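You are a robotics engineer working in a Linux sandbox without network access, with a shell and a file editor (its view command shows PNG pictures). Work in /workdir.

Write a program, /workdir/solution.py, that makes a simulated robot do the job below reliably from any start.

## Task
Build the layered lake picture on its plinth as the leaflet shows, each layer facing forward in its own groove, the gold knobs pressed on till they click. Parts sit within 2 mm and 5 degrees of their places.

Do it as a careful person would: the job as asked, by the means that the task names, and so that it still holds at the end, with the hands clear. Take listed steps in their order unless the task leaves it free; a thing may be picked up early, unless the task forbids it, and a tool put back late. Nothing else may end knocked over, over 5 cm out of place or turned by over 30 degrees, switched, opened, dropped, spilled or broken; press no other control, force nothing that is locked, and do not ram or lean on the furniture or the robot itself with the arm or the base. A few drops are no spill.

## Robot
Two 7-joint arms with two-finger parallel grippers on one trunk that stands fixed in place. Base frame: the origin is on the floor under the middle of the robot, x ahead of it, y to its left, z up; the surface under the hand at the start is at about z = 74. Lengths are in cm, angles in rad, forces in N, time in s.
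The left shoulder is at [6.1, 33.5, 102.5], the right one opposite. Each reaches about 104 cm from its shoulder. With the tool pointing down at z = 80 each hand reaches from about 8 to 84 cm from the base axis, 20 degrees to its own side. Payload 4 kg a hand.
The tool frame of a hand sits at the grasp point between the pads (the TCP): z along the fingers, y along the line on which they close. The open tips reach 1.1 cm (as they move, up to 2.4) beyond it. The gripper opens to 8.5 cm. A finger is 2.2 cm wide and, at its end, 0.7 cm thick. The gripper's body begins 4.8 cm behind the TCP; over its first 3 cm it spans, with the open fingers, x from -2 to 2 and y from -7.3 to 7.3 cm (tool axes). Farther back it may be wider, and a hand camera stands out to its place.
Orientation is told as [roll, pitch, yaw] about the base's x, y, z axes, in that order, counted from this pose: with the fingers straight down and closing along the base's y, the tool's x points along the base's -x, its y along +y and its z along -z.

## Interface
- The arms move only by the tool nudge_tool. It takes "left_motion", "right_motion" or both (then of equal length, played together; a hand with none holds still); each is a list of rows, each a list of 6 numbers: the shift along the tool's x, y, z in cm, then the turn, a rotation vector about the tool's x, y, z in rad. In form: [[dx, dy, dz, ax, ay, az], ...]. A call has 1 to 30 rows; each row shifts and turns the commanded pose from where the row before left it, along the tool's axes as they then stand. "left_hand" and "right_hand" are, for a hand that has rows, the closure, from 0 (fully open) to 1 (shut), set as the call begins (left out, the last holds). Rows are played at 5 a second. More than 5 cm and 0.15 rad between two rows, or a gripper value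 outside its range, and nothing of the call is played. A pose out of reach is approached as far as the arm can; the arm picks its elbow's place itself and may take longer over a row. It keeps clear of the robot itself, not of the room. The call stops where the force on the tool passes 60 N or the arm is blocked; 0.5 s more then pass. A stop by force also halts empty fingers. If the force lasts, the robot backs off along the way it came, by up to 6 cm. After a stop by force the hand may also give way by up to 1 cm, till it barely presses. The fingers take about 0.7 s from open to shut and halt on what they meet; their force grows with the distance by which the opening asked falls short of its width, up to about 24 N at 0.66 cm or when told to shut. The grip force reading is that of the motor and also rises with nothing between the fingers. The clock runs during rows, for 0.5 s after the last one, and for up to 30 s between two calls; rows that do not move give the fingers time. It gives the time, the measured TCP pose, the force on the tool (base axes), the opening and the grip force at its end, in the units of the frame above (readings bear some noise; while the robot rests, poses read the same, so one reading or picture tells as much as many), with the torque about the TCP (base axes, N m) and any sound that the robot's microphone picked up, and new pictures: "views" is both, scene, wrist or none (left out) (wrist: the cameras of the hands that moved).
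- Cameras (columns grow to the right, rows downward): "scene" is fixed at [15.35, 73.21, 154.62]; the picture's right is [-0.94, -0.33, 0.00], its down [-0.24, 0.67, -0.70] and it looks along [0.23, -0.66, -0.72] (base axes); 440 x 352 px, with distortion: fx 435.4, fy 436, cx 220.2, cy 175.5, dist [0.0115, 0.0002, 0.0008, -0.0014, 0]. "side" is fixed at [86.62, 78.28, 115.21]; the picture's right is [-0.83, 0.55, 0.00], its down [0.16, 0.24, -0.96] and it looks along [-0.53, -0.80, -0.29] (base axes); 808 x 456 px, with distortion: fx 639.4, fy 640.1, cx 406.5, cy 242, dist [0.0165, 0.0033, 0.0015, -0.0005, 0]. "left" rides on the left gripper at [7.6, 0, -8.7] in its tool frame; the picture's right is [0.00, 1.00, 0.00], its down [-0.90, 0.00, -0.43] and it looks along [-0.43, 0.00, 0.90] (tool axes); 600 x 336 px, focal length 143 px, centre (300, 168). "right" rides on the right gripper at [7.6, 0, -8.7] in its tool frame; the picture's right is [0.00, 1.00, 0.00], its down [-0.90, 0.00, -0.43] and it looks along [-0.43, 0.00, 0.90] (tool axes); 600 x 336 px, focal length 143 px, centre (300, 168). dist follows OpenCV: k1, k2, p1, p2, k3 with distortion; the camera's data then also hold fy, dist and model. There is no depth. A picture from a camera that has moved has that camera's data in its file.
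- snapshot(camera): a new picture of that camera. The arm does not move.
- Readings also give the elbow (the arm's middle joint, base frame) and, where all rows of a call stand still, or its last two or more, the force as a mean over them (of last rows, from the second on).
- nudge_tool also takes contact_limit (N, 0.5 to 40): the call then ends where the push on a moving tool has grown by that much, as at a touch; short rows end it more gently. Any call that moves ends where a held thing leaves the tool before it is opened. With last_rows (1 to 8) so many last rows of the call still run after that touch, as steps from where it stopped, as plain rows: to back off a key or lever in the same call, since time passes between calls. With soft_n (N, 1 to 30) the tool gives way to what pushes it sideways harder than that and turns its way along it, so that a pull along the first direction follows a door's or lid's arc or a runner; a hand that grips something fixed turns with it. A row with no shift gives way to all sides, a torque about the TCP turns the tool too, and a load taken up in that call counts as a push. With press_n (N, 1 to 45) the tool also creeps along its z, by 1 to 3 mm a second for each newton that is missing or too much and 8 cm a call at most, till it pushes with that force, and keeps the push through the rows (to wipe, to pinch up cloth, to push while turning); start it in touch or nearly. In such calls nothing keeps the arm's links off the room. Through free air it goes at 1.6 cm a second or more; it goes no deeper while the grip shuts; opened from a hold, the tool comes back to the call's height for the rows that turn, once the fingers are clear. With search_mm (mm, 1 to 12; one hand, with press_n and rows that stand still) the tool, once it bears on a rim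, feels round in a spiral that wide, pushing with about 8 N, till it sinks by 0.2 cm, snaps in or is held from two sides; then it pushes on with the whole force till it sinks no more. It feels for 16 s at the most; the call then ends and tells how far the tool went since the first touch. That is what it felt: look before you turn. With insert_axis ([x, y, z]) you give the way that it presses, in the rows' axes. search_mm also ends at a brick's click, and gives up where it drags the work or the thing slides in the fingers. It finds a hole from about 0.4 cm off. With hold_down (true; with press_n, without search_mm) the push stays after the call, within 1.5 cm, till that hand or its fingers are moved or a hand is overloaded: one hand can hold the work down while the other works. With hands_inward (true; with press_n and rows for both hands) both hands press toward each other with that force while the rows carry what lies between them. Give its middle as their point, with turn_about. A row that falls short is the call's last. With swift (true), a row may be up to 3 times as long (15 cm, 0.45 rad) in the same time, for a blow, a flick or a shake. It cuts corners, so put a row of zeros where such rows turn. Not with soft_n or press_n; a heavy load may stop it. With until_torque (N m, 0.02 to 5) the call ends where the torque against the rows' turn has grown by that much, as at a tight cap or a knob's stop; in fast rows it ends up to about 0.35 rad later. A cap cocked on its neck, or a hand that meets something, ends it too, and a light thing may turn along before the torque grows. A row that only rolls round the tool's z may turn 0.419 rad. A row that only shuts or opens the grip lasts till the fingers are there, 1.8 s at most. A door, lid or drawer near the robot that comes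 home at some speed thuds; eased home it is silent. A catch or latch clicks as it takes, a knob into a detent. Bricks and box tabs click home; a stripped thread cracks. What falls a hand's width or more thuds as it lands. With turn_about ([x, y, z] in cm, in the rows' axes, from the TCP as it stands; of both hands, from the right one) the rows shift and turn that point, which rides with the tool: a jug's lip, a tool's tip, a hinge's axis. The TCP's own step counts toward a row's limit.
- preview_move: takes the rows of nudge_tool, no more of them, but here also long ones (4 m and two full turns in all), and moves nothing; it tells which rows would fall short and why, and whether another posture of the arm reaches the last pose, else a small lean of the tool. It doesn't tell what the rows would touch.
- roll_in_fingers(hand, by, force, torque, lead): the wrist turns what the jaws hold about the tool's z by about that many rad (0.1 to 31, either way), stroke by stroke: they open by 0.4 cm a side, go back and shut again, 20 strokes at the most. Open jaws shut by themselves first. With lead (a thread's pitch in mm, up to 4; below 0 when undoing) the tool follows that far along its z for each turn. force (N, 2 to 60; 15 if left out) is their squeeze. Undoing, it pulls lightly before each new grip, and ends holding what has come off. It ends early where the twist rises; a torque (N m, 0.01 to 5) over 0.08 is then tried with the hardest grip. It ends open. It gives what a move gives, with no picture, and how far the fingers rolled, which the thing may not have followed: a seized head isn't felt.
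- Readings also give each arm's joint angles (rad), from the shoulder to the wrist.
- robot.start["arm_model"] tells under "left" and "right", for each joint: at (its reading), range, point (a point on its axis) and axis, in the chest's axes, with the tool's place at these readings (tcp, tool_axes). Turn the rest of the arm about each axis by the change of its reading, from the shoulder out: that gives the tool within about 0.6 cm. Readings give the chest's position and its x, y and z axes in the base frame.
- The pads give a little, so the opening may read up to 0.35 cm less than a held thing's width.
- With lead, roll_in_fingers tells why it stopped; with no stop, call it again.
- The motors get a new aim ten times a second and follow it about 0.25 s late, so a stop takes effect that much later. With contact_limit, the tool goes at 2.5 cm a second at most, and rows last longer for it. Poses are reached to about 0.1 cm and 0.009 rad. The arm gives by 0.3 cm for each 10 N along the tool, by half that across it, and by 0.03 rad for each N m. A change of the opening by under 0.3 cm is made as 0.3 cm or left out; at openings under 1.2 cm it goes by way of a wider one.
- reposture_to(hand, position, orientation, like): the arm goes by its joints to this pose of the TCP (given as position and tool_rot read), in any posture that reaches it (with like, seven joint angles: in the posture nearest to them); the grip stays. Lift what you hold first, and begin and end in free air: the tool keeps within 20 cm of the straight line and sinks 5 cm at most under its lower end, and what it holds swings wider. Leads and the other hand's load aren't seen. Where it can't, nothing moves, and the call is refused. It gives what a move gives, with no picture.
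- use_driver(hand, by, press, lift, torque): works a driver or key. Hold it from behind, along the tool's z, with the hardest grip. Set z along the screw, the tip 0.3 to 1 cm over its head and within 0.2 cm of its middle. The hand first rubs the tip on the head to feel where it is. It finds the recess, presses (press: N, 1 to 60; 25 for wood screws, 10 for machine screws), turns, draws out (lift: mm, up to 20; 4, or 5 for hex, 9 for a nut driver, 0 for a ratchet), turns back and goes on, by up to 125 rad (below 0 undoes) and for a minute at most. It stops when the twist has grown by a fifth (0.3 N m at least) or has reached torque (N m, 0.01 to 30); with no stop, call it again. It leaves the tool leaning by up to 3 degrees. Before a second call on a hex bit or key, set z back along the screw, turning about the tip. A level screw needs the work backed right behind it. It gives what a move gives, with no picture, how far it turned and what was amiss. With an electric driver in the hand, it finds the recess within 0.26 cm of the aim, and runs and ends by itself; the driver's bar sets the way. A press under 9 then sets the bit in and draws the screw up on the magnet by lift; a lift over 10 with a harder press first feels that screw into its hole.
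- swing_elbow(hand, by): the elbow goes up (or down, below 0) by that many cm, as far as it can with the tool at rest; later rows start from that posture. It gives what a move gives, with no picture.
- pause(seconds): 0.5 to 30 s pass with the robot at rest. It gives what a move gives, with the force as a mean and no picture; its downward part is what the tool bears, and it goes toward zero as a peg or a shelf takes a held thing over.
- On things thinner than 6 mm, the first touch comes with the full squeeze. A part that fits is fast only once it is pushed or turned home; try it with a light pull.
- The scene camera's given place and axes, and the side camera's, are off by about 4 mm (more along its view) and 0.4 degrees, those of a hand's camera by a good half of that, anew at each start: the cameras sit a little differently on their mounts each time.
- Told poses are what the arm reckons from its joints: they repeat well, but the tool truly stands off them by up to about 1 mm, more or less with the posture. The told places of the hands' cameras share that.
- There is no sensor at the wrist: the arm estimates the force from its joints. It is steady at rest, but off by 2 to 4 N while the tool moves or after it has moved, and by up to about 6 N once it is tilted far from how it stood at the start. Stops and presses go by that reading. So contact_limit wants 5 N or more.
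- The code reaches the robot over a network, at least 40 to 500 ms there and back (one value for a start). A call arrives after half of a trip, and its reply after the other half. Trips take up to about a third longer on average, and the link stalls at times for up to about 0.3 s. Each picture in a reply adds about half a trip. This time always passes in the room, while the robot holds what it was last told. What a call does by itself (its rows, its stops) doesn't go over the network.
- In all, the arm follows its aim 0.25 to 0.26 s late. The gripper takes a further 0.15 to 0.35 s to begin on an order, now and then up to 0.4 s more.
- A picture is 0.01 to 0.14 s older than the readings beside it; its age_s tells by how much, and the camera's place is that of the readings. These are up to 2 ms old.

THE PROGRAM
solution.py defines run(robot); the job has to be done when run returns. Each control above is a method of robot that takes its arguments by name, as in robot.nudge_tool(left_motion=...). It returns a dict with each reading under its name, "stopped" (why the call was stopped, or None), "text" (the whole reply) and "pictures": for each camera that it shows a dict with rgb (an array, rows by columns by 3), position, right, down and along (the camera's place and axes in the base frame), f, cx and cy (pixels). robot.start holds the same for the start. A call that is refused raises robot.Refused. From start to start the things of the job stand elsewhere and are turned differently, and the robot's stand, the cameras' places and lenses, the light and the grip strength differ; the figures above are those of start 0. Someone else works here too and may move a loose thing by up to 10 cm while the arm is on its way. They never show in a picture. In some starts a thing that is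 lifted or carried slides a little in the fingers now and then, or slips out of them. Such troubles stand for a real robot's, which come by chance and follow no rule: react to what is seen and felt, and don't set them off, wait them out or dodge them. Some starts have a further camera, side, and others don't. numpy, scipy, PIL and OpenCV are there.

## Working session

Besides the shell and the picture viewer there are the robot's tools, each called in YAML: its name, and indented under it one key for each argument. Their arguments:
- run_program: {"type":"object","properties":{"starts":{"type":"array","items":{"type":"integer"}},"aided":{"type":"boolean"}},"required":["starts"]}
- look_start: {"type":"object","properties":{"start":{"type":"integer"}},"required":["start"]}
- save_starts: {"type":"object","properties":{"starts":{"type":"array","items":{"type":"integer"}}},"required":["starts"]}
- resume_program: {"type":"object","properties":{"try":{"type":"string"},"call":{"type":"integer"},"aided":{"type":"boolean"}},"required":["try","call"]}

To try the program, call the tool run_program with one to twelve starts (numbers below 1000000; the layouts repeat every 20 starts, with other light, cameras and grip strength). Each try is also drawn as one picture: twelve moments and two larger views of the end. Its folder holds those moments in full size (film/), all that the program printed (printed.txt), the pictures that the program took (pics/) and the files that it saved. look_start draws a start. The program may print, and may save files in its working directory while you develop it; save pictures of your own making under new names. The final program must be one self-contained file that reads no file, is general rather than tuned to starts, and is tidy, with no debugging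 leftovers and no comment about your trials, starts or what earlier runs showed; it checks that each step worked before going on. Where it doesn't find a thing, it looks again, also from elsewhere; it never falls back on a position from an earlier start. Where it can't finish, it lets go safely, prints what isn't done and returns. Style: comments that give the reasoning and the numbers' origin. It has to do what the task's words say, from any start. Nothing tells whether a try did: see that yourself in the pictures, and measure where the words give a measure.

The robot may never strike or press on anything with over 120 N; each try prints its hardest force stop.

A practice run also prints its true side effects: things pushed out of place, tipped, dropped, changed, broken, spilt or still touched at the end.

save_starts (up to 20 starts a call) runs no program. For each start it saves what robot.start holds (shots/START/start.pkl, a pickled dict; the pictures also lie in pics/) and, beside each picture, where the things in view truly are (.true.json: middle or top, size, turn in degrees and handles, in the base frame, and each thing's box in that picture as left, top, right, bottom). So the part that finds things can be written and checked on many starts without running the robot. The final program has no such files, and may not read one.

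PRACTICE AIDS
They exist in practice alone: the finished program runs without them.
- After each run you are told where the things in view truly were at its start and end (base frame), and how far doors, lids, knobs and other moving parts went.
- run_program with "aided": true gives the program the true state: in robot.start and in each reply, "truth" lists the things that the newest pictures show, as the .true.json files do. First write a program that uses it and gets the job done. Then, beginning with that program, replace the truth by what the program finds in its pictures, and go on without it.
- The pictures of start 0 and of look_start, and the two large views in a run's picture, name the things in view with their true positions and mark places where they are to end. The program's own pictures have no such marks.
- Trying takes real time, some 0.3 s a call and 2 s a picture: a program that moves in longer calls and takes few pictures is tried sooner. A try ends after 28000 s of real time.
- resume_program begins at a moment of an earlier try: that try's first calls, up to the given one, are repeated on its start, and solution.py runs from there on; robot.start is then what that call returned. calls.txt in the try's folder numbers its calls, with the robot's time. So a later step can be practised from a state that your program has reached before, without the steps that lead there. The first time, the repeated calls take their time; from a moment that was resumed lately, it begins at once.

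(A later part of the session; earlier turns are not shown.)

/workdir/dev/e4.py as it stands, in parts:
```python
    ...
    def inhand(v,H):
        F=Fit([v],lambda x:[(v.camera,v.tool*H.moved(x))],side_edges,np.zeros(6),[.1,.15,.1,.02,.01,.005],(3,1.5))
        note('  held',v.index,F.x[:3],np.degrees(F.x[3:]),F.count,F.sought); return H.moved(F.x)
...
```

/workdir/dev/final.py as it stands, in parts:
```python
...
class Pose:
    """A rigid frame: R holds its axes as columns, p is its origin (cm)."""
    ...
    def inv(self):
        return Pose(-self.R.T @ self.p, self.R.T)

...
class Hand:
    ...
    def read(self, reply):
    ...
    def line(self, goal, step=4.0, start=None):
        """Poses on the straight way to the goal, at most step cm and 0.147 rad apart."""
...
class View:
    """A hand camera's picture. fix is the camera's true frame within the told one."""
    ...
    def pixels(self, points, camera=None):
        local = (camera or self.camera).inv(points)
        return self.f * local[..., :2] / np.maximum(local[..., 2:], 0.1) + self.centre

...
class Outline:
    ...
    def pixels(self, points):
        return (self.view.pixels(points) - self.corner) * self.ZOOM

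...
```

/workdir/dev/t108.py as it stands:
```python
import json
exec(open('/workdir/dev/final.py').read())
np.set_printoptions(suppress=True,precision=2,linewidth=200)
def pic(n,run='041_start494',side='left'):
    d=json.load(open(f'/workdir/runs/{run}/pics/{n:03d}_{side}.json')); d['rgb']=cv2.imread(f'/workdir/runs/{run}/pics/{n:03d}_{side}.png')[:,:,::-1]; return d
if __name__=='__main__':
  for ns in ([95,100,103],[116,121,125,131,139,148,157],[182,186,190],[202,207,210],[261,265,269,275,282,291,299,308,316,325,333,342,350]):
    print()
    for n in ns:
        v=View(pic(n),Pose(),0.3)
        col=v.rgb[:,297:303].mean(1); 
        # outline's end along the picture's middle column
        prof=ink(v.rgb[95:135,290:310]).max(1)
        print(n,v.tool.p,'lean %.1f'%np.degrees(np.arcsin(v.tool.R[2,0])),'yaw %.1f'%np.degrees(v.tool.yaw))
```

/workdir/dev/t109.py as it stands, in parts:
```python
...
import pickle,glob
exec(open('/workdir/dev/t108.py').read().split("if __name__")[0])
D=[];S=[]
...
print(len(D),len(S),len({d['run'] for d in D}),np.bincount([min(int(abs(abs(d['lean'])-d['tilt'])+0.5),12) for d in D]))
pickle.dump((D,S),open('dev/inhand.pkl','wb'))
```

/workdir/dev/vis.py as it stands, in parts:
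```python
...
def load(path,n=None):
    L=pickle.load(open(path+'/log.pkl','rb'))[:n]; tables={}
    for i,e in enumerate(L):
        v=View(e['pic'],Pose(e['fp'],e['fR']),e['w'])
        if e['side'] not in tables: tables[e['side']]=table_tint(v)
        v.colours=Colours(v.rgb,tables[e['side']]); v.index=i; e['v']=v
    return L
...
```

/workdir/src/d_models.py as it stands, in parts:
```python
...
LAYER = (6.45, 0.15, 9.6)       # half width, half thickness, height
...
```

```bash
cd /workdir; sed -n 75,535p src/m_builder.py
```

```text
        if hand not in self.calibrated and self.plinth:
            self.calibrate(hand)

    @staticmethod
    def effort(hand, poses):
        """How far the last joint has to turn, and the tool to lean, to pass these poses; inf if out of reach."""
        postures = [hand.chain.posture(pose, margin=0.25) for pose in poses]
        if any(q is None for q in postures):
            return np.inf
        rolls = np.array([hand.q[6] + hand.q[2]] + [q[6] for q in postures])
        awkward = 4 * np.maximum(np.abs(rolls[1:]) - 2.2, 0).sum() + 30 * any(q[2] for q in postures)
        return np.abs(np.diff(rolls)).sum() + awkward + 100 * max(1 + pose.R[2, 2] for pose in poses)

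    def easiest(self, hand, options, poses=lambda option: [option], extra=0.0):
        efforts = np.array([self.effort(hand, poses(option)) for option in options]) + extra
        if not options or efforts.min() == np.inf:
            raise Awkward("out of the %s hand's reach" % hand.side)
        return options[int(efforts.argmin())]

    def reach(self, hand, poses, height, extra=0.0):
        """Go to the easiest of these poses to which there is a way."""
        efforts = np.array([self.effort(hand, [pose]) for pose in poses]) + extra
        for k in np.argsort(efforts)[:min(np.isfinite(efforts).sum(), 3)]:
            with suppress(Awkward):
                return hand.travel(poses[k], height)
        raise Awkward("out of the %s hand's reach" % hand.side)

    def strain(self, hand, kind, grip, seats):
        """The least effort of bringing a part to a seat in this grip, from the height at which it is measured."""
        return min(self.effort(hand, [(self.plinth * seat * grip.pose).raised(z) for z in (kind.rise, 0)])
                   for seat in seats)

    def easiest_grip(self, hand, kind, part, seats):
        """The tool's pose on a part, and the width, of the grip that best suits its place and one of its seats."""
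        ways = list(product(kind.usual[:kind.plain], seats))
        grip, _ = self.easiest(hand, ways, lambda way: [part * way[0].pose, self.plinth * way[1] * way[0].pose],
                               [grip.flaw + 50 * np.isinf(self.strain(hand, kind, grip, [seat]))
                                for grip, seat in ways])
        return grip.pose, grip.width

    def look_down(self, hand, point, z, yaws=np.arange(8) * np.pi / 4):
        """A picture from over the point; from lower down if the arm can't hold the camera so high."""
        poses = [camera_over(point, z, yaw) for yaw in yaws]
        poses = [pose.at_height(min(pose.p[2], hand.chain.ceiling(pose) - 1)) for pose in poses]
        lowest = min(z + MOUNT.p[2], max(pose.p[2] for pose in poses)) - 3
        self.reach(hand, [pose for pose in poses if pose.p[2] > max(lowest, CLEAR - 2)], hand.safe)
        return hand.look()

    # ---- the plinth

    def boxes(self, view, load=None, plinth=None):
        """What hides the plinth; a load is (pose in the tool's frame, low, high)."""
        boxes = [Box((plinth or self.plinth) * pose, low, high) for pose, low, high in self.built]
        return boxes + ([Box(view.tool * load[0], *load[1:])] if load else [])

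    def top_marks(self, view, pose):
        return [e.placed(place) for place, more in self.marks for e in more(view, pose * place)]

    def edges(self, view, pose):
        return plinth_edges(view, pose) + self.top_marks(view, pose)

    def track_plinth(self, view, load=None, guesses=()):
        """Measure the plinth near where it was last seen, or near other guesses. False if it isn't there."""
        def fitted(guess, *reaches):
            return refine([view], guess, self.edges, [0.5, 0.5, 0.05, 0, 0, 0.05], (*reaches, 6, 3, 1.5),
                          lambda view: self.boxes(view, load, guess))

        pose, fit = fitted(self.plinth)
        if fit.share < 0.75:
            pose, fit = max([(pose, fit), fitted(self.plinth, 14, 10), *map(fitted, guesses)],
                            key=lambda found: found[1].share)
        note("  plinth", view.index, fit.x[:3], "%.2f" % np.degrees(fit.x[5]), fit.error[:2], fit.count, fit.sought)
        if fit.share < 0.55 or fit.error[:2].max() > 0.1:
            return False
        self.plinth = pose.at_height(TABLE + PLINTH[2])
        return True

    def seek_plinth(self, hand):
        """Look for the plinth from high up. What is built on it hides part of it, so its wood is only a hint."""
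        for shift in ([0, 0], [-6, -8], [-6, 8]):
            view = self.look_down(hand, self.plinth.p[:2] + shift, TOP + 27)
            pose, _ = find_plinth([view], self.plinth.p)
            pose = pose * flat(0, 0, 0, np.pi * (abs(wrap(pose.yaw - self.plinth.yaw)) > np.pi / 2))
            note("  sought plinth", pose.p)
            guesses = [pose * Pose([x, y, 0]) for x in np.arange(-3, 4, 1.5) for y in (-1.5, 0, 1.5)]
            if self.track_plinth(view, None, guesses):
                return
        raise Trouble("the plinth isn't to be seen")

    def face_plinth(self, view):
        """Settle which way the plinth faces: its dark slots lie toward the back."""
        spots = np.array([[s * SLOT[0], y, -0.2] for s in (-1, 1) for y in np.arange(1.4, 3.1, 0.2)])
        ways = [self.plinth, self.plinth * flat(0, 0, 0, np.pi)]
        self.plinth = min(ways, key=lambda way: view.sample(view.pixels(way(spots)), view.colours.light).mean())

    def calibrate(self, hand):
        """Find how the camera sits on its mount, from three turns of the hand over the plinth."""
        for _ in range(3):
            away = self.plinth.p - hand.chain.points[0]
            yaws = np.arctan2(away[1], away[0]) - np.radians([70, 180, 290])
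            views = []
            for yaw in yaws[::-1 if (hand.q[6] + hand.q[2]) < 0 else 1]:
                hand.travel(camera_over(self.plinth.p, TOP + 15.5, yaw), CLEAR)
                views.append(hand.look())
                if len(views) == 1 and not self.built:
                    self.plinth, _ = find_plinth(views, self.plinth.p)
                    self.face_plinth(views[0])
            guess = self.plinth
            # The mount is said to be off by about 3 mm and 0.3 degrees.
            fit = Fit(views, lambda x: [(v.told.moved(x[:6]), guess.moved(np.r_[x[6:9], 0, 0, x[9]])) for v in views],
                      self.edges, np.zeros(10), [0.3] * 3 + [0.005] * 3 + [1, 1, 0.02, 0.1], (7, 4, 2, 1.5), self.boxes)
            note("cal", hand.side, MOUNT.R @ fit.x[:3], np.degrees(fit.x[3:6]), fit.x[6:9], fit.count, fit.sought)
            if fit.share > 0.75:
                hand.fix = Pose().moved(fit.x[:6])
                self.plinth = guess.moved(np.r_[fit.x[6:9], 0, 0, fit.x[9]])
                self.plinth.p[2] = TABLE + PLINTH[2]
                self.calibrated.add(hand)
                return
            self.seek_plinth(hand)
        raise Trouble("the %s camera could not be calibrated" % hand.side)

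    def survey(self, hand):
        """Find the plinth and the two boards from high over the middle of the table."""
        for place in ([40, -4], [48, -14], [32, 4]):
            view = self.look_down(hand, place, TOP + 35, [0, -np.pi])
            plinth, plinth_fit = find_plinth([view])
            plate, plate_fit = find_plate([view], footprint(plinth, 10, 6.4))
            board, board_fit = find_board([view], near(plate.p, 14))
            rack, rack_fit = find_board([view], ~near(board.p, 25))
            note("survey", plinth.p, plinth_fit, plate.p, plate_fit, board.p, board_fit, rack.p, rack_fit)
            if min(plinth_fit, plate_fit) > 0.45 and min(board_fit, rack_fit) > 0.3:
                self.plinth, self.board, self.rack_board = plinth, board, rack
                self.rack_pose = rack * flat(0, 0, 0, np.pi / 2)
                self.leaflet = find_leaflet(view, (board.p + rack.p) / 2)
                self.right.chain.wall = board.p[1] - WALL
                return
        raise Trouble("the plinth and the two boards aren't all to be seen")

    def hover(self, hand, poses_for, *load):
        """Go to one of poses_for(plinth), the first if it can be, and look; follow the plinth if it has moved."""
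        for _ in range(3):
            poses = poses_for(self.plinth)
            self.reach(hand, poses, hand.safe, 25 * np.arange(len(poses)))
            view = hand.look()
            if self.track_plinth(view, load):
                return view
            self.seek_plinth(hand)
        raise Trouble("the plinth can't be measured")

    # ---- the sides

    def board_views(self, hand, board):
        """Two pictures from over a board, and the board in them."""
        for _ in range(2):
            views = [self.look_down(hand, board.p[:2] + [6 * s, 1.5 * s], TOP + 27, [-np.pi / 2, np.pi / 2])
                     for s in (-1, 1)]
            found, fit = find_board(views, near(board.p, 14))
            note("  board", found.p, np.degrees(found.yaw), fit)
            if fit < 0.3:
                raise Trouble("a board isn't to be seen")
            moved, board = np.linalg.norm(found.p - board.p), found
            if moved < 3:
                break
        return views, board

    def take_side(self, hand, kind, slots):
        self.last = self.board
        views, self.board = self.board_views(hand, self.board)
        sides = find_sides(views, footprint(self.board, *BOARD[:2]))
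        if not sides:
            raise Trouble("no side stands on the board")
        side, *others = sorted(sides, key=lambda side: np.linalg.norm(side.p - self.plinth.p))
        self.spare = [Box(other, *SIDE_BOX) for other in others]
        grip, width = self.easiest_grip(hand, kind, side, slots)
        end_on = self.easiest(hand, [way.pose for way in kind.usual[:2]], lambda look: [side * look, side * grip])
        for good in (0.75, 0.65, 0.55):         # a doubtful fit has to come out the same again
            hand.travel((side * end_on).raised(6), CLEAR, min(width + 2, 7.4))
            view = hand.look()
            side, fit = refine([view], side, side_edges, [0.4, 0.4, 0.05, 0.003, 0.003, 0.08])
            note("side seen", view.index, fit.x[:3], np.degrees(fit.x[3:]), fit.count, fit.sought)
            if fit.share < 0.45:
                break
            if fit.share > good and (good == 0.75 or np.abs(fit.x[:2]).max() < 0.15):
                return self.take(hand, side, grip, width)
        raise Trouble("the side isn't where it was")

    def take(self, hand, part, grip, width, frail=False):
        """Come down on a part and grip it. Returns its pose in the tool's frame."""
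        goal = part * grip
        hand.travel(goal.raised(np.clip(hand.aim.p[2] - goal.p[2], 3.5, 6)), hand.aim.p[2])
        return self.close_on(hand, part, grip, width, frail=frail)

    @staticmethod
    def close_on(hand, part, grip, width, slack=0.0, frail=False):
        """Go straight on to a part and grip it; the tips may meet the ground up to slack before they are there."""
        start, goal, opening = hand.aim, part * grip, hand.width
        if hand.advance(goal, 0.5, 8):
            if np.linalg.norm(hand.pose.p - goal.p) > slack:
                hand.move(start)
                raise Trouble("the fingers met something on their way")
            # They stay on it with about 5 N, for all that they reach further as they shut.
            hand.play([hand.aim * Pose([0, 0, finger_reach(opening) - finger_reach(width) + 0.15])])
        got = hand.pinch(width) if frail else hand.grip(0)
        note("  gripped %.2f %.0f N" % (got, hand.reply[hand.side + "_gripper_force"]), goal.inv(hand.pose.p))
        if abs(got - width) > 0.08 + 0.08 * width:
            hand.grip(opening)
            hand.move(start)
            raise Trouble("the fingers closed to %.2f cm, not %.2f" % (got, width))
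        hand.origin = goal, opening
        # The pads turn and centre the part; only its place along them stays as it was seen.
        held = hand.look().tool.inv * part
        hand.held = Pose(np.array([1, 0, 1]) * held.p + [0, grip.inv.p[1], 0], grip.inv.R)
        return hand.held

    def fetch(self, hand, kind, seats, from_kit):
        """Take a big part in a grip that will do at one of its seats. Returns the hand that has it, and how."""
        return self.rescue(kind, seats) if self.astray else (hand, from_kit(hand, kind, seats))

    def set_side(self, hand):
        # The far one first, so that the second needn't pass over it.
        slots = [flat(sign * SLOT[0], SLOT[1], 0, np.pi * (sign > 0)) for sign in (-1, 1)]
        slot = max((slot for slot in slots if not any(np.allclose(slot.p, pose.p) for pose, *_ in self.built)),
                   key=lambda slot: np.linalg.norm((self.plinth * slot).p - self.board.p))
        hand, held = self.fetch(hand, Side(), [slot], self.take_side)
        hand.safe = max(hand.safe, CLEAR + 9)
        hand.move((hand.aim.raised(2.4), 0.8))
        if not any(self.plug_side(hand, slot, held) for _ in range(2)):
            raise Trouble("the side's tenon doesn't go into its slot")
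        self.right_side(hand, slot, held)
        self.built.append((slot, *SIDE_BOX))
        self.spare = []
        self.marks.append((slot, top_edges))

    def plug_side(self, hand, slot, held):
        """Bring the held side's tenon into its slot. Returns whether it went in."""
        # The pads hold 3 cm of the side, so it may hang up to that much lower than it was taken.
        self.hover(hand, lambda plinth: [(plinth * slot * held.inv).raised(TENON + 3.3)], held, *SIDE_BOX)
        seat, height = self.plinth * slot, 3.3
        for _ in range(3):
            # A touch beside the slot tells how far it has slid.
            home = seat * held.inv
            hand.move(hand.aim.raised(0.5), home.shifted(0.5 * seat.R[:, 0]).raised(TENON + height))
            rim = hand.touch(home.p[2] + TENON - 0.6)
            slide, height = rim - home.p[2] - TENON, 0.7
            note("  rim %.2f" % slide)
            if abs(slide) < 0.25:
                break
            view = hand.look()
            held = view.tool.inv * (view.tool * held).raised(-slide)
            held = slid_in_pads(view, held, held_side_edges, PANEL[2] - 1, 0.5)
        fed = hand.feed(home, rim, rim - TENON + 0.1, pattern(0.13, 0.35))
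        hand.move(hand.aim.raised(0 if fed else 2))
        return fed

    def right_side(self, hand, slot, held):
        """Press the side home and let go. A tenon can wedge with the side leaning; then it is set upright."""
        width, grip = hand.width, held.inv
        for _ in range(3):
            hand.press(10)
            hand.let_go(min(width + 2, 7.4), 6)
            self.last, self.astray = self.plinth * slot, True       # should the check fail, this is where to look
            view = self.look_down(hand, self.last.p, TOP + 15, hand.aim.yaw + np.arange(4) * np.pi / 2)
            if not self.track_plinth(view, (view.tool.inv * self.last, *SIDE_BOX)):
                self.seek_plinth(hand)
            seat = self.plinth * slot
            _, fit = refine([view], seat, top_edges, [0.3, 0.6, 0.1, 0, 0, 0.01], (10, 5, 2, 1.5))
            note("  side top", view.index, fit.x[:3], fit.count, fit.sought)
            if fit.share < 0.4:
                raise Trouble("the side doesn't stand in its slot")
            if abs(fit.x[1]) < 0.25:            # the ribs' bevels take up 0.3 cm
                return
            self.take(hand, seat * Pose([0, 0, 0.1], turn([-fit.x[1] / PANEL[2], 0, 0])), grip, width)
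            hand.origin = None
            hand.check(hand.play(hand.line((seat * grip).raised(0.1), 0.15)))
        hand.let_go(min(width + 2, 7.4), 6)
        raise GiveUp("a side sticks aslant in its slot")

    # ---- the layers

    def read_rack(self, hand):
        """Find the rack, and by their colours which layer stands in which slot."""
        views, self.rack_board = self.board_views(hand, self.rack_board)
        slots = list(self.rack.values()) or range(-3, 4)
        pose, fit = find_rack(views, slots, self.rack_board)
        if fit < 0.3:
            raise Trouble("the layers aren't to be seen in their rack")
        self.rack_pose = pose
        if not self.rack:
            tints = [layer_tint(views, pose * Pose([0, RACK_PITCH * k, 0])) for k in slots]
            costs = np.array([[layer.unlike(seen) for seen in tints] for layer in LAYERS])
            _, chosen = linear_sum_assignment(costs)
            note("rack", pose.p, np.degrees(pose.yaw), fit, chosen, costs[np.arange(7), chosen])
            self.rack = {layer: slots[k] for layer, k in zip(LAYERS, chosen)}

    def stand(self, layer):
        return self.rack_pose * Pose([0, RACK_PITCH * self.rack[layer], 0])

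    def take_layer(self, hand, kind, grooves):
        if self.rack:
            self.last = self.stand(kind)
        if not self.rack_sure:
            self.read_rack(hand)
        self.last = layer = self.stand(kind)
        self.rack_sure = False
        grip, width = self.easiest_grip(hand, kind, layer, grooves)
        for looks in range(3):
            over = camera_over(layer.p, layer.p[2] + LAYER[2] + 15.5, (layer * grip).yaw - np.pi)
            hand.travel(over * Pose([0.3, 0, 0]), hand.aim.p[2] if looks else CLEAR, 1.7)
            view = hand.look()
            fits = [(*refine([view], layer * leaning(lean), layer_edges, [0.6, 0.4, 0.3, 0.003, 0.002, 0.04],
                             (7, 7, 3, 1.5)), lean) for lean in (0, 1, -1)]
            layer, fit, lean = max(fits, key=lambda found: found[1].share - 0.15 * abs(found[2]))
            layer = flat(*layer.p[:2], TABLE + BOARD[2], layer.yaw)
            note(kind.name, view.index, fit.x[:3], np.degrees(fit.x[3:]), fit.error[:2], fit.count, fit.sought, lean or "")
            if fit.share < 0.5:
                break
            if fit.share > 0.8 and fit.error[0] < 0.06:
                self.rack_pose, self.rack_sure = layer * self.stand(kind).inv * self.rack_pose, True
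                return self.take(hand, layer * leaning(lean), grip, width)
        raise Trouble("the %s isn't where it was" % kind.name)

    def set_layer(self, hand, kind):
        groove = Pose([0, SLOT[1] + GROOVE_PITCH * (3 - LAYERS.index(kind)), 0])
        hand, held = self.fetch(hand, kind, [groove], self.take_layer)
        hand.safe = max(hand.safe, CLEAR + 8.5)
        hand.move((hand.aim.raised(1.6), 0.8))
        # From beside the plinth, best from behind, the lower corner shows against the table and the frame is in sight.
        lookouts = [Pose([0, y, PANEL[2] + 3.5]) for y in (7.5, -7.5)]
        seen, along = None, 0.0
        for across in (0, 0, 0, 0.15, -0.15, 0, 0.3, -0.3, 0.15, -0.15, 0, 0):
            view = self.hover(hand, lambda plinth: [plinth * pose * held.inv for pose in lookouts], held, *LAYER_BOX)
            # From one picture to the next, even the least turn in the pads shows.
            before, seen = seen, slid_in_pads(view, seen or held, layer_corner, LAYER[2] - 0.5, 0.001, 0)
            held = seen * before.inv * held if before else slid_in_pads(view, held, layer_corner, LAYER[2] - 0.5, 0.001)
            end = self.slide_in(hand, self.plinth * groove * Pose([along, across, 0]), held)
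            if end is None:
                if self.seat_layer(hand, self.plinth * groove, kind.name):
                    break
                held, seen, end = hand.held, None, 0
            along, hand.safe = np.clip(along - 0.2 * end, -0.6, 0.6), hand.aim.p[2]      # the mouth is 0.55 cm too wide
        else:
            raise Trouble("the %s doesn't slide in" % kind.name)
        del self.rack[kind]
        self.built.append((groove, *LAYER_BOX))
        hand.rise(4)
        self.track_plinth(hand.look())

    @staticmethod
    def slide_in(hand, seat, held):
        """Lower a layer into its grooves. If it won't go, draw it out and tell which end met something (-1, 0, 1)."""
        home = seat * held.inv
        # The fingers are thicker than the gap to the last layer, so they stop just over its top.
        tips = home([[-1.1, 0, finger_reach(0)], [1.1, 0, finger_reach(0)]])[:, 2].min()
        hand.move(home.raised(PANEL[2] + 3.5))
        # 4 N on a corner turn the layer in the pads. The force reading misses that, but the arm's give shows it.
        gives = []
        for height in (PANEL[2] + 1.2, PANEL[2] - 0.55, PANEL[2] - 1.2, TOP + 0.1 - tips):
            goal = hand.aim.at_height(home.p[2] + height)
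            stopped = hand.advance(goal, 0.5, 8)
            gives.append(np.r_[hand.pose.p[2] - goal.p[2], turn_of(hand.pose.R @ goal.R.T) @ seat.R[:, 1]])
            lag, tilt = gives[-1] - gives[0]
            note("  give %.2f %.2f" % (lag, np.degrees(tilt)), stopped)
            if stopped or (lag > 0.14 and len(gives) < 4):
                note("  blocked", hand.pose.p - home.p)
                hand.move((home.at_height(max(hand.pose.p[2], home.p[2] + PANEL[2]) + 0.5), 1.5),
                          home.raised(PANEL[2] + 3.5))
                return -np.sign(tilt) * (abs(tilt) > 0.003)
        return None

    def seat_layer(self, hand, seat, name):
        """Let the layer run down its last 3 cm; if the shutting fingers still meet it, they push it down.

        Returns whether it is home. If not, the hand has drawn it out again.
        """
        hand.play([hand.aim] * 2, 1.3)
        (source, opening), hand.origin, hand.safe = hand.origin, None, CLEAR
        if hand.grip(0) < 0.12:
            return True
        tool = hand_down(hand.aim.p, hand.aim.yaw - np.pi)
        hand.move(hand.aim.raised(4), tool.raised(4), opening=1.3)
        for _ in range(3):                      # it wedges like a drawer, so the higher end has to give first
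            ends = [seat([x, 0, LAYER[2]]) for x in (-4.5, 4.5)]
            heights = []
            for end in ends:
                heights.append(hand.feel(tool, end, -0.1, 3.8))
                hand.move(hand.aim.at_height(tool.p[2] + 4))
            note("  ends", heights)
            if max(heights) < 0.25:
                return True
            if min(heights) > 0.8:              # it rides on a rib, and a push would only pry the sides apart
                self.last, self.astray, source = seat.raised(np.mean(heights)), True, source * hand.held
                grip = Pose(np.r_[seat.p[:2], TOP - 0.1 + finger_reach(0)], tool.R)
                hand.move(grip.at_height(hand.aim.p[2]), opening=1.7)
                held = self.close_on(hand, self.last, self.last.inv * grip, 2 * LAYER[1], 0.3)
                hand.origin, hand.safe = (source * held.inv, opening), CLEAR + 10
                hand.move(((seat * held.inv).raised(PANEL[2] + 3.5), 1.5))
                return False
            hand.feel(tool, ends[int(np.argmax(heights))], -0.1, 3.8)
            hand.press(15)
            hand.move(hand.aim.at_height(tool.p[2] + 4))
        raise GiveUp("the %s sticks in its grooves" % name)

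    # ---- the top plate

    def take_plate(self, hand, kind, seats):
        self.last = self.board
        view = self.look_down(hand, self.board.p, TOP + 24)
        plate, fit = find_plate([view], footprint(self.plinth, 10, 6.4))
        if fit < 0.45:
            raise Trouble("the top plate isn't to be seen")
        plate = plate.at_height(TABLE + 2.3)
        grip, width = self.easiest_grip(hand, kind, plate, seats)
        hand.travel(plate * grip * Pose([-MOUNT.p[0] + 1, 0, -10]), CLEAR, 6.9)
        view = hand.look()
        plate, fit = refine([view], plate, plate_edges, [0.5, 0.5, 0.3, 0, 0, 0.05])
        note("plate", view.index, plate.p, fit.x[:3], np.degrees(fit.x[3:]), fit.count, fit.sought)
        if fit.share < 0.6:
            raise Trouble("the top plate isn't where it was")
        return self.take(hand, plate, grip, width)

    def find_pins(self, hand):
        """The sides lean a little in their slots, so this gives the plinth's pose as their tops have it."""
        self.use(hand)
        view = self.hover(hand, lambda plinth: sorted(
            (camera_over(plinth([0, SLOT[1], 0]), TOP + 15.5, plinth.yaw + yaw) for yaw in (np.pi / 2, -np.pi / 2)),
            key=lambda pose: self.effort(hand, [pose])))
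        frame, fit = refine([view], self.plinth, self.top_marks, [0.2, 0.2, 0.05, 0, 0, 0.02], (3, 2, 1.5))
        note("  pins", view.index, fit.x[:3], np.degrees(fit.x[5]), fit.error[:2], fit.count, fit.sought)
        return frame.at_height(self.plinth.p[2]) if fit.share > 0.5 else self.plinth

    def set_plate(self, hand):
        frame = self.find_pins(hand)
        seats = [flat(0, SLOT[1], PANEL[2] + PLATE[2], yaw) for yaw in (0, np.pi)]      # it fits either way round
        hand, held = self.fetch(hand, Plate(), seats, self.take_plate)
        seat = self.easiest(hand, seats, lambda seat: [frame * seat * held.inv])
        hand.safe = max(hand.safe, CLEAR + 1)
        hand.move((hand.aim.raised(1.6), 0.8))
        # From beside the frame the plate shows against the table, and the camera sees that the pins are still there.
        middle = -0.6 * (seat * held.inv)(MOUNT.p)[0]
        self.reach(hand, [frame * Pose([middle, y, PIN + 4]) * seat * held.inv for y in (8, -11)], hand.safe, [0, 50])
        view = hand.look()
        _, fit = refine([view], frame, self.top_marks, [0.3, 0.3, 0.1, 0, 0, 0.02],
                        boxes=lambda view: [Box(view.tool * held, *PLATE_BOX)])
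        note("  pins again", view.index, fit.x[:3], np.degrees(fit.x[5]), fit.error[:2], fit.count, fit.sought)
        if fit.share < 0.4 or np.abs(fit.x[:2]).max() > 0.5:
            raise Trouble("the frame isn't where it was")
        plate, fit = refine([view], view.tool * held, held_plate_edges, [0.2, 0.1, 0.5, 0.01, 0.02, 0.01],
                            (8, 8, 4, 2, 1.5))
        note("  held", view.index, fit.x[:3], np.degrees(fit.x[3:]), fit.count, fit.sought)
        home = frame * seat * (plate.inv * view.tool if fit.share > 0.7 else held.inv)
        hand.move(home.raised(PIN + 4))
        if not hand.feed(home, home.p[2] + PIN + 0.1, home.p[2] - 0.2, pattern(0.12, 0.3)):
            raise Trouble("the top plate doesn't go on the pins")
        hand.press(12)
        note("  plate depth", hand.pose.p - home.p)
        if hand.pose.p[2] > home.p[2] + 0.4:
            raise Trouble("the top plate didn't go down over the pins")
        hand.let_go(6.9, 6)
        self.built.append((seat, *PLATE_BOX))
        self.marks = [(seat, fitted_plate_edges)]
        self.track_plinth(hand.look())
```

```bash
cd /workdir; cat src/a_head.py src/c_view.py
```

```text
from contextlib import suppress
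from functools import cache
from itertools import product

import cv2
import numpy as np
from scipy import ndimage
from scipy.optimize import linear_sum_assignment
from scipy.spatial.transform import Rotation

UP = np.array([0.0, 0.0, 1.0])
HAND_DOWN = np.diag([-1.0, 1.0, -1.0])      # tool axes at roll = pitch = yaw = 0


class Trouble(Exception):
    """A step did not work, and may be tried afresh."""


class Lost(Trouble):
    """The carried part is no longer in the fingers."""


class Awkward(Trouble):
    """This hand can't get at something; the other one may."""


class GiveUp(Exception):
    """A step did not work, and another try would not help."""


FAILURES = (Trouble, ValueError, IndexError, cv2.error)     # the others arise where a picture shows nothing to fit


def unit(v):
    v = np.asarray(v, float)
    return v / np.linalg.norm(v)


def turn(vector):
    return cv2.Rodrigues(np.asarray(vector, float))[0]


def turn_of(matrix):
    return Rotation.from_matrix(matrix).as_rotvec()


def about_z(angle):
    return turn([0.0, 0.0, angle])


def wrap(angle):
    return (angle + np.pi) % (2 * np.pi) - np.pi


class Pose:
    """A rigid frame: R holds its axes as columns, p is its origin (cm)."""

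    def __init__(self, p=(0, 0, 0), R=None):
        self.p = np.array(p, float)
        self.R = np.eye(3) if R is None else np.array(R, float)

    def __mul__(self, other):
        return Pose(self.p + self.R @ other.p, self.R @ other.R)

    def __call__(self, points):
        return np.asarray(points, float) @ self.R.T + self.p

    @property
    def inv(self):
        return Pose(-self.R.T @ self.p, self.R.T)

    @property
    def yaw(self):
        return np.arctan2(self.R[1, 0], self.R[0, 0])

    def shifted(self, by):
        return Pose(self.p + by, self.R)

    def raised(self, by):
        return Pose(self.p + by * UP, self.R)

    def at_height(self, z):
        return Pose([self.p[0], self.p[1], z], self.R)

    def moved(self, step):
        """Shifted and turned along its own axes by a 6-vector."""
        return self * Pose(step[:3], turn(step[3:]))


def flat(x, y, z, yaw):
    return Pose([x, y, z], about_z(yaw))


def hand_down(p, yaw, lean=0.0):
    """Fingers down. The camera lies toward yaw + 180 degrees; a lean lowers it."""
    return Pose(p, about_z(yaw) @ HAND_DOWN @ turn([0, -lean, 0]))


# ---------------------------------------------------------------- pictures

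# The hand camera's nominal place on the tool (from the robot's description).
MOUNT = Pose([7.56, 0.0, -8.73], np.array([[0, 1, 0], [-0.9025, 0, -0.4307], [-0.4307, 0, 0.9025]]).T)


def finger_reach(opening):
    """How far the tips stand beyond the TCP; they move on an arc as they shut."""
    return 2.4 - 1.3 * (max(opening, 0.0) / 8.5) ** 2.6


class Box:
    """A box given by its frame and its lower and upper corner in that frame."""

    def __init__(self, pose, low, high):
        self.pose, self.low, self.high = pose, np.array(low, float), np.array(high, float)

    def hides(self, eye, points, grow=0.0):
        """Whether the box, grown all round, lies between the eye above and each point under its top."""
        back = self.pose.inv
        a = back(eye)
        ray = back(points) - a
        ray[np.abs(ray) < 1e-9] = 1e-9
        t0, t1 = (self.low - grow - a) / ray, (self.high + grow - a) / ray
        enter, leave = np.minimum(t0, t1).max(1), np.maximum(t0, t1).min(1)
        top = self.pose((self.low + self.high) / 2)[2] + np.abs(self.pose.R[2]) @ (self.high - self.low) / 2
        return (enter < leave) & (enter < 1) & (leave > 0) & (points[:, 2] < top - 0.15)

    def distance(self, points):
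        local = self.pose.inv(points)
        return np.linalg.norm(np.maximum(0, np.maximum(self.low - local, local - self.high)), axis=1)


class View:
    """A hand camera's picture. fix is the camera's true frame within the told one."""

    def __init__(self, picture, fix, opening):
        axes = np.array([picture["right"], picture["down"], picture["along"]], float).T
        self.told = Pose(picture["position"], Rotation.from_matrix(axes).as_matrix())
        self.camera = self.told * fix
        self.tool = self.told * MOUNT.inv
        self.opening = opening
        self.f = float(picture["f"])
        self.centre = np.array([picture["cx"] - 0.5, picture["cy"] - 0.5])   # as array indices
        self.rgb = np.asarray(picture["rgb"], np.float32)
        if picture.get("dist") is not None:
            (cx, cy), fy = self.centre, picture.get("fy", self.f)
            self.rgb = cv2.undistort(self.rgb, np.array([[self.f, 0, cx], [0, fy, cy], [0, 0, 1]]),
                                     np.array(picture["dist"], float), None,
                                     np.array([[self.f, 0, cx], [0, self.f, cy], [0, 0, 1]]))

    def pixels(self, points, camera=None):
        local = (camera or self.camera).inv(points)
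        return self.f * local[..., :2] / np.maximum(local[..., 2:], 0.1) + self.centre

    def rays(self, pixels):
        plane = (np.asarray(pixels, float) - self.centre) / self.f
        return np.concatenate([plane, np.ones_like(plane[..., :1])], -1) @ self.camera.R.T

    def on_level(self, pixels, z):
        rays = self.rays(pixels)
        return self.camera.p + rays * (z - self.camera.p[2]) / rays[..., 2:]

    def sample(self, pixels, image=None):
        pixels = np.asarray(pixels, np.float32)
        grid = pixels.reshape(pixels.shape[0], -1, 2)
        image = self.rgb if image is None else image
        out = cv2.remap(image, grid, None, cv2.INTER_LINEAR, borderMode=cv2.BORDER_REPLICATE)
        return out.reshape(pixels.shape[:-1] + image.shape[2:])

    def inside(self, pixels, margin=3):
        height, width = self.rgb.shape[:2]
        return (pixels > margin).all(-1) & (pixels < [width - 1 - margin, height - 1 - margin]).all(-1)

    def shows(self, points, boxes=(), grow=0.25):
        """Whether points are in the picture, and hidden neither by the gripper nor by boxes."""
        half, tip = self.opening / 2, finger_reach(self.opening)
        gripper = [Box(self.tool, [-2, -4.5, -12], [2, 4.5, -5.9])]
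        for hand in (self.tool, self.tool * flat(0, 0, 0, np.pi)):      # each finger, and the links behind it
            gripper += [Box(hand, [-1.1, half, -3], [1.1, half + 1.3, tip]),
                        Box(hand, [-1.3, half, -12], [1.3, 7.3, tip - 4.2])]
        seen = self.inside(self.pixels(points))
        for box in [*gripper, *boxes]:
            seen &= ~box.hides(self.camera.p, points, grow)
        return seen


def woodness(rgb):
    """Red over green, which shade hardly changes: wood 0.16, board 0.02, table -0.03."""
    return (rgb[..., 0] - rgb[..., 1]) / (rgb[..., 0] + rgb[..., 1] + 12)


def lightness(rgb):
    return np.log(rgb.sum(-1) + 20)


def any_change(rgb):
    return np.log(rgb + 10)


def ink(rgb):
    """High for what is dyed or dark, low for the white board."""
    return (rgb.max(-1) - 2 * rgb.min(-1)) / 100


class Edges:
    """Points on a part's edges, each with the edge's direction and the way out of the part.

    cue maps colours to a number that falls by at least drop from inside to outside,
    or to three numbers of which one changes by that much.
    """

    def __init__(self, points, along, out, cue, drop):
        self.points = np.asarray(points, float).reshape(-1, 3)
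        self.along = np.broadcast_to(along, self.points.shape)
        self.out = np.broadcast_to(out, self.points.shape)
        self.cue, self.drop = cue, drop

    def placed(self, pose):
        return Edges(pose(self.points), self.along @ pose.R.T, self.out @ pose.R.T, self.cue, self.drop)

    def only(self, keep):
        return Edges(self.points[keep], self.along[keep], self.out[keep], self.cue, self.drop)


def segment(a, b, out, cue, drop, spacing=0.35):
    a, b = np.array(a, float), np.array(b, float)
    n = max(2, int(round(np.linalg.norm(b - a) / spacing)) + 1)
    return Edges(np.linspace(a, b, n), unit(b - a), np.array(out, float), cue, drop)


def circle(centre, radius, cue, drop, n=16):
    """A level circle; a negative radius makes it a hole."""
    angle = np.arange(n) * 2 * np.pi / n
    out = np.c_[np.cos(angle), np.sin(angle), np.zeros(n)]
    return Edges(np.array(centre) + abs(radius) * out, np.cross(UP, out), np.sign(radius) * out, cue, drop)


def measure(view, pose, edges, reach, boxes=()):
    """Find the edges near where the pose puts them.

    Returns the model points found, their picture normals, how far along these they lie,
    and how many were looked for.
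    """
    world = pose(edges.points)
    at = view.pixels(world)
    keep = view.shows(world, boxes)
    if not keep.any():
        return np.zeros((0, 3)), np.zeros((0, 2)), np.zeros(0), 0
    world, at = world[keep], at[keep]
    along = view.pixels(world + 0.01 * edges.along[keep] @ pose.R.T) - at
    along /= np.linalg.norm(along, axis=1, keepdims=True) + 1e-12
    normal = along[:, ::-1] * [1, -1]
    outward = view.pixels(world + 0.01 * edges.out[keep] @ pose.R.T) - at
    normal *= np.sign((normal * outward).sum(1, keepdims=True))
    steps = np.arange(-reach - 2.5, reach + 2.51, 0.5)
    line = at[:, None] + steps[:, None] * normal[:, None]
    profile = sum(view.sample(line + k * along[:, None]) for k in (-0.7, 0, 0.7)) / 3
    cue = edges.cue(profile)
    fall = cue[:, 3:-7] + cue[:, 2:-8] - cue[:, 7:-3] - cue[:, 8:-2]
    if fall.ndim == 3:
        fall = np.abs(fall).max(2)
    best = np.argmax(fall * (1 - 0.3 * (steps[5:-5] / reach) ** 2), 1)
    rows = np.arange(len(best))
    good = fall[rows, best] / 2 > edges.drop
    # Below a pixel: unmix each colour into the inner and the outer one. The shares need not add up to 1,
    # as the ground darkens toward a part; the fourth channel only holds them near it where the hues are alike.
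    window = profile[rows[:, None], best[:, None] + np.arange(1, 10)]
    window = np.concatenate([window, np.full(window.shape[:2] + (1,), 15.0)], -1)
    sides = np.stack([window[:, :2].mean(1), window[:, -2:].mean(1)], 1)
    mix = 1 - (window @ np.linalg.pinv(sides))[..., 0]
    centre = steps[best + 5]
    offset = centre + 1.75 - 0.5 * mix[:, 1:-1].sum(1)
    good &= np.abs(offset - centre) < 1.3
    return edges.points[keep][good], normal[good], ((at * normal).sum(1) + offset)[good], int(keep.sum())


class Fit:
    """Moves a model's numbers x till its edges lie on those in the pictures.

    place(x) gives a (camera, part) pose for each view; edges(view, part) gives the edges to seek.
    spread is how far each number is expected to be from its first guess; boxes(view) gives what is in the way.
    """

    def __init__(self, views, place, edges, guess, spread, reaches=(6, 3, 1.5), boxes=None):
        guess, spread = np.array(guess, float), np.array(spread, float)
        x = guess.copy()
        for reach in reaches:
            found, self.sought = [], 0
            for view, (camera, part) in zip(views, place(x)):
                seen_as = view.camera * camera.inv * part
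                parts = [measure(view, seen_as, e, reach, boxes(view) if boxes else ()) for e in edges(view, seen_as)]
                found.append([np.concatenate([p[i] for p in parts]) for i in range(3)])
                self.sought += sum(p[3] for p in parts)

            def misses(x):
                return np.concatenate([(view.pixels(part(points), camera) * normal).sum(1) - target
                                       for view, (camera, part), (points, normal, target)
                                       in zip(views, place(x), found)])

            miss = misses(x)
            J = np.stack([(misses(x + d) - miss) * 1e3 for d in np.diag(spread) * 1e-3], 1)
            step = np.zeros(len(x))
            # Outliers lose their say step by step; 0.5 px is an edge point's worth.
            for scale in reach * np.array([1.0, 0.6, 0.4, 0.3, 0.3]):
                weight = 1 / (1 + ((miss + J @ step) / scale) ** 2) ** 2 / 0.5 ** 2
                normal_matrix = J.T @ (J * weight[:, None]) + np.eye(len(x))
                step = -np.linalg.solve(normal_matrix, J.T @ (weight * miss) + (x - guess) / spread)
            x = x + step * spread
        self.x, self.miss, self.found = x, misses(x), found
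        self.error = np.sqrt(np.diag(np.linalg.inv(normal_matrix))) * spread
        self.count = int((np.abs(self.miss) < 0.8).sum())
        self.share = self.count / max(self.sought, 1)
```

```bash
cd /workdir; cat > dev/t110.py <<'E'
exec(open('/workdir/dev/t108.py').read().split("if __name__")[0])
import pickle
D,S=pickle.load(open('dev/inhand.pkl','rb'))
rng=np.random.default_rng(1)
tiles=[]
def tile(rgb,at,label):
    x,y=int(round(at[0])),int(round(at[1]))
    c=rgb[max(y-30,0):y+30,x-15:x+15]
    c=cv2.resize(np.uint8(c),None,fx=4,fy=4,interpolation=cv2.INTER_NEAREST)
    cv2.line(c,(0,int((at[1]-(y-30)+0.5)*4)),(15,int((at[1]-(y-30)+0.5)*4)),(255,0,0),1)
    cv2.putText(c,label,(0,12),0,0.4,(255,255,0),1)
    return c
for k in rng.choice(len(D),24,replace=False):
    d=D[k]; v=View(d['pic'],Pose(d['fp'],d['fR']),d['w']); h=Pose(d['hp'],d['hR'])
    end=np.sign((v.tool*h).inv(v.camera.p)[0])
    at=v.pixels((v.tool*h)([end*LAYER[0],0,0]))
    tiles.append(tile(v.rgb,at,'%s %.0f %.0f'%(d['name'][:6],d['tilt'],d['lean'])))
    if len(tiles)<8: print(at,h.p,d['name'],d['tilt'],d['lean'])
for n in (125,131,139,269,275,282):
    v=View(pic(n),Pose(),0.3); tiles.append(tile(v.rgb,at,str(n)))
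rows=[np.hstack(tiles[i:i+10]) for i in range(0,30,10)]
cv2.imwrite('/tmp/m.png',np.vstack(rows)[:,:,::-1])
cv2.imwrite('/tmp/m2.png',np.uint8(np.vstack([np.hstack([pic(121)['rgb'],pic(125)['rgb']]),np.hstack([pic(265)['rgb'],pic(269)['rgb']])]))[:,:,::-1])
E
python3 dev/t110.py
```

```text
[300.67 108.17] [0.01 0.   9.24] boat layer 0 0.020043522677140282
[297.75 108.88] [-0.09  0.    9.24] reeds layer 0 0.1287809095566357
[299.26 110.32] [ 0.01 -0.    9.21] boat layer 0 0.15738106485316547
[301.08 108.71] [ 0.04 -0.    9.21] sky layer 0 -0.28239932220073183
[300.76 108.32] [0.16 0.   9.21] reeds layer 0 0.1487154762870417
[297.65 111.98] [0.09 0.   9.21] lake layer 0 0.2077976201903956
[299.66 113.08] [-0.2  0.   9.3] boat layer 0 -0.24429850314824647
```

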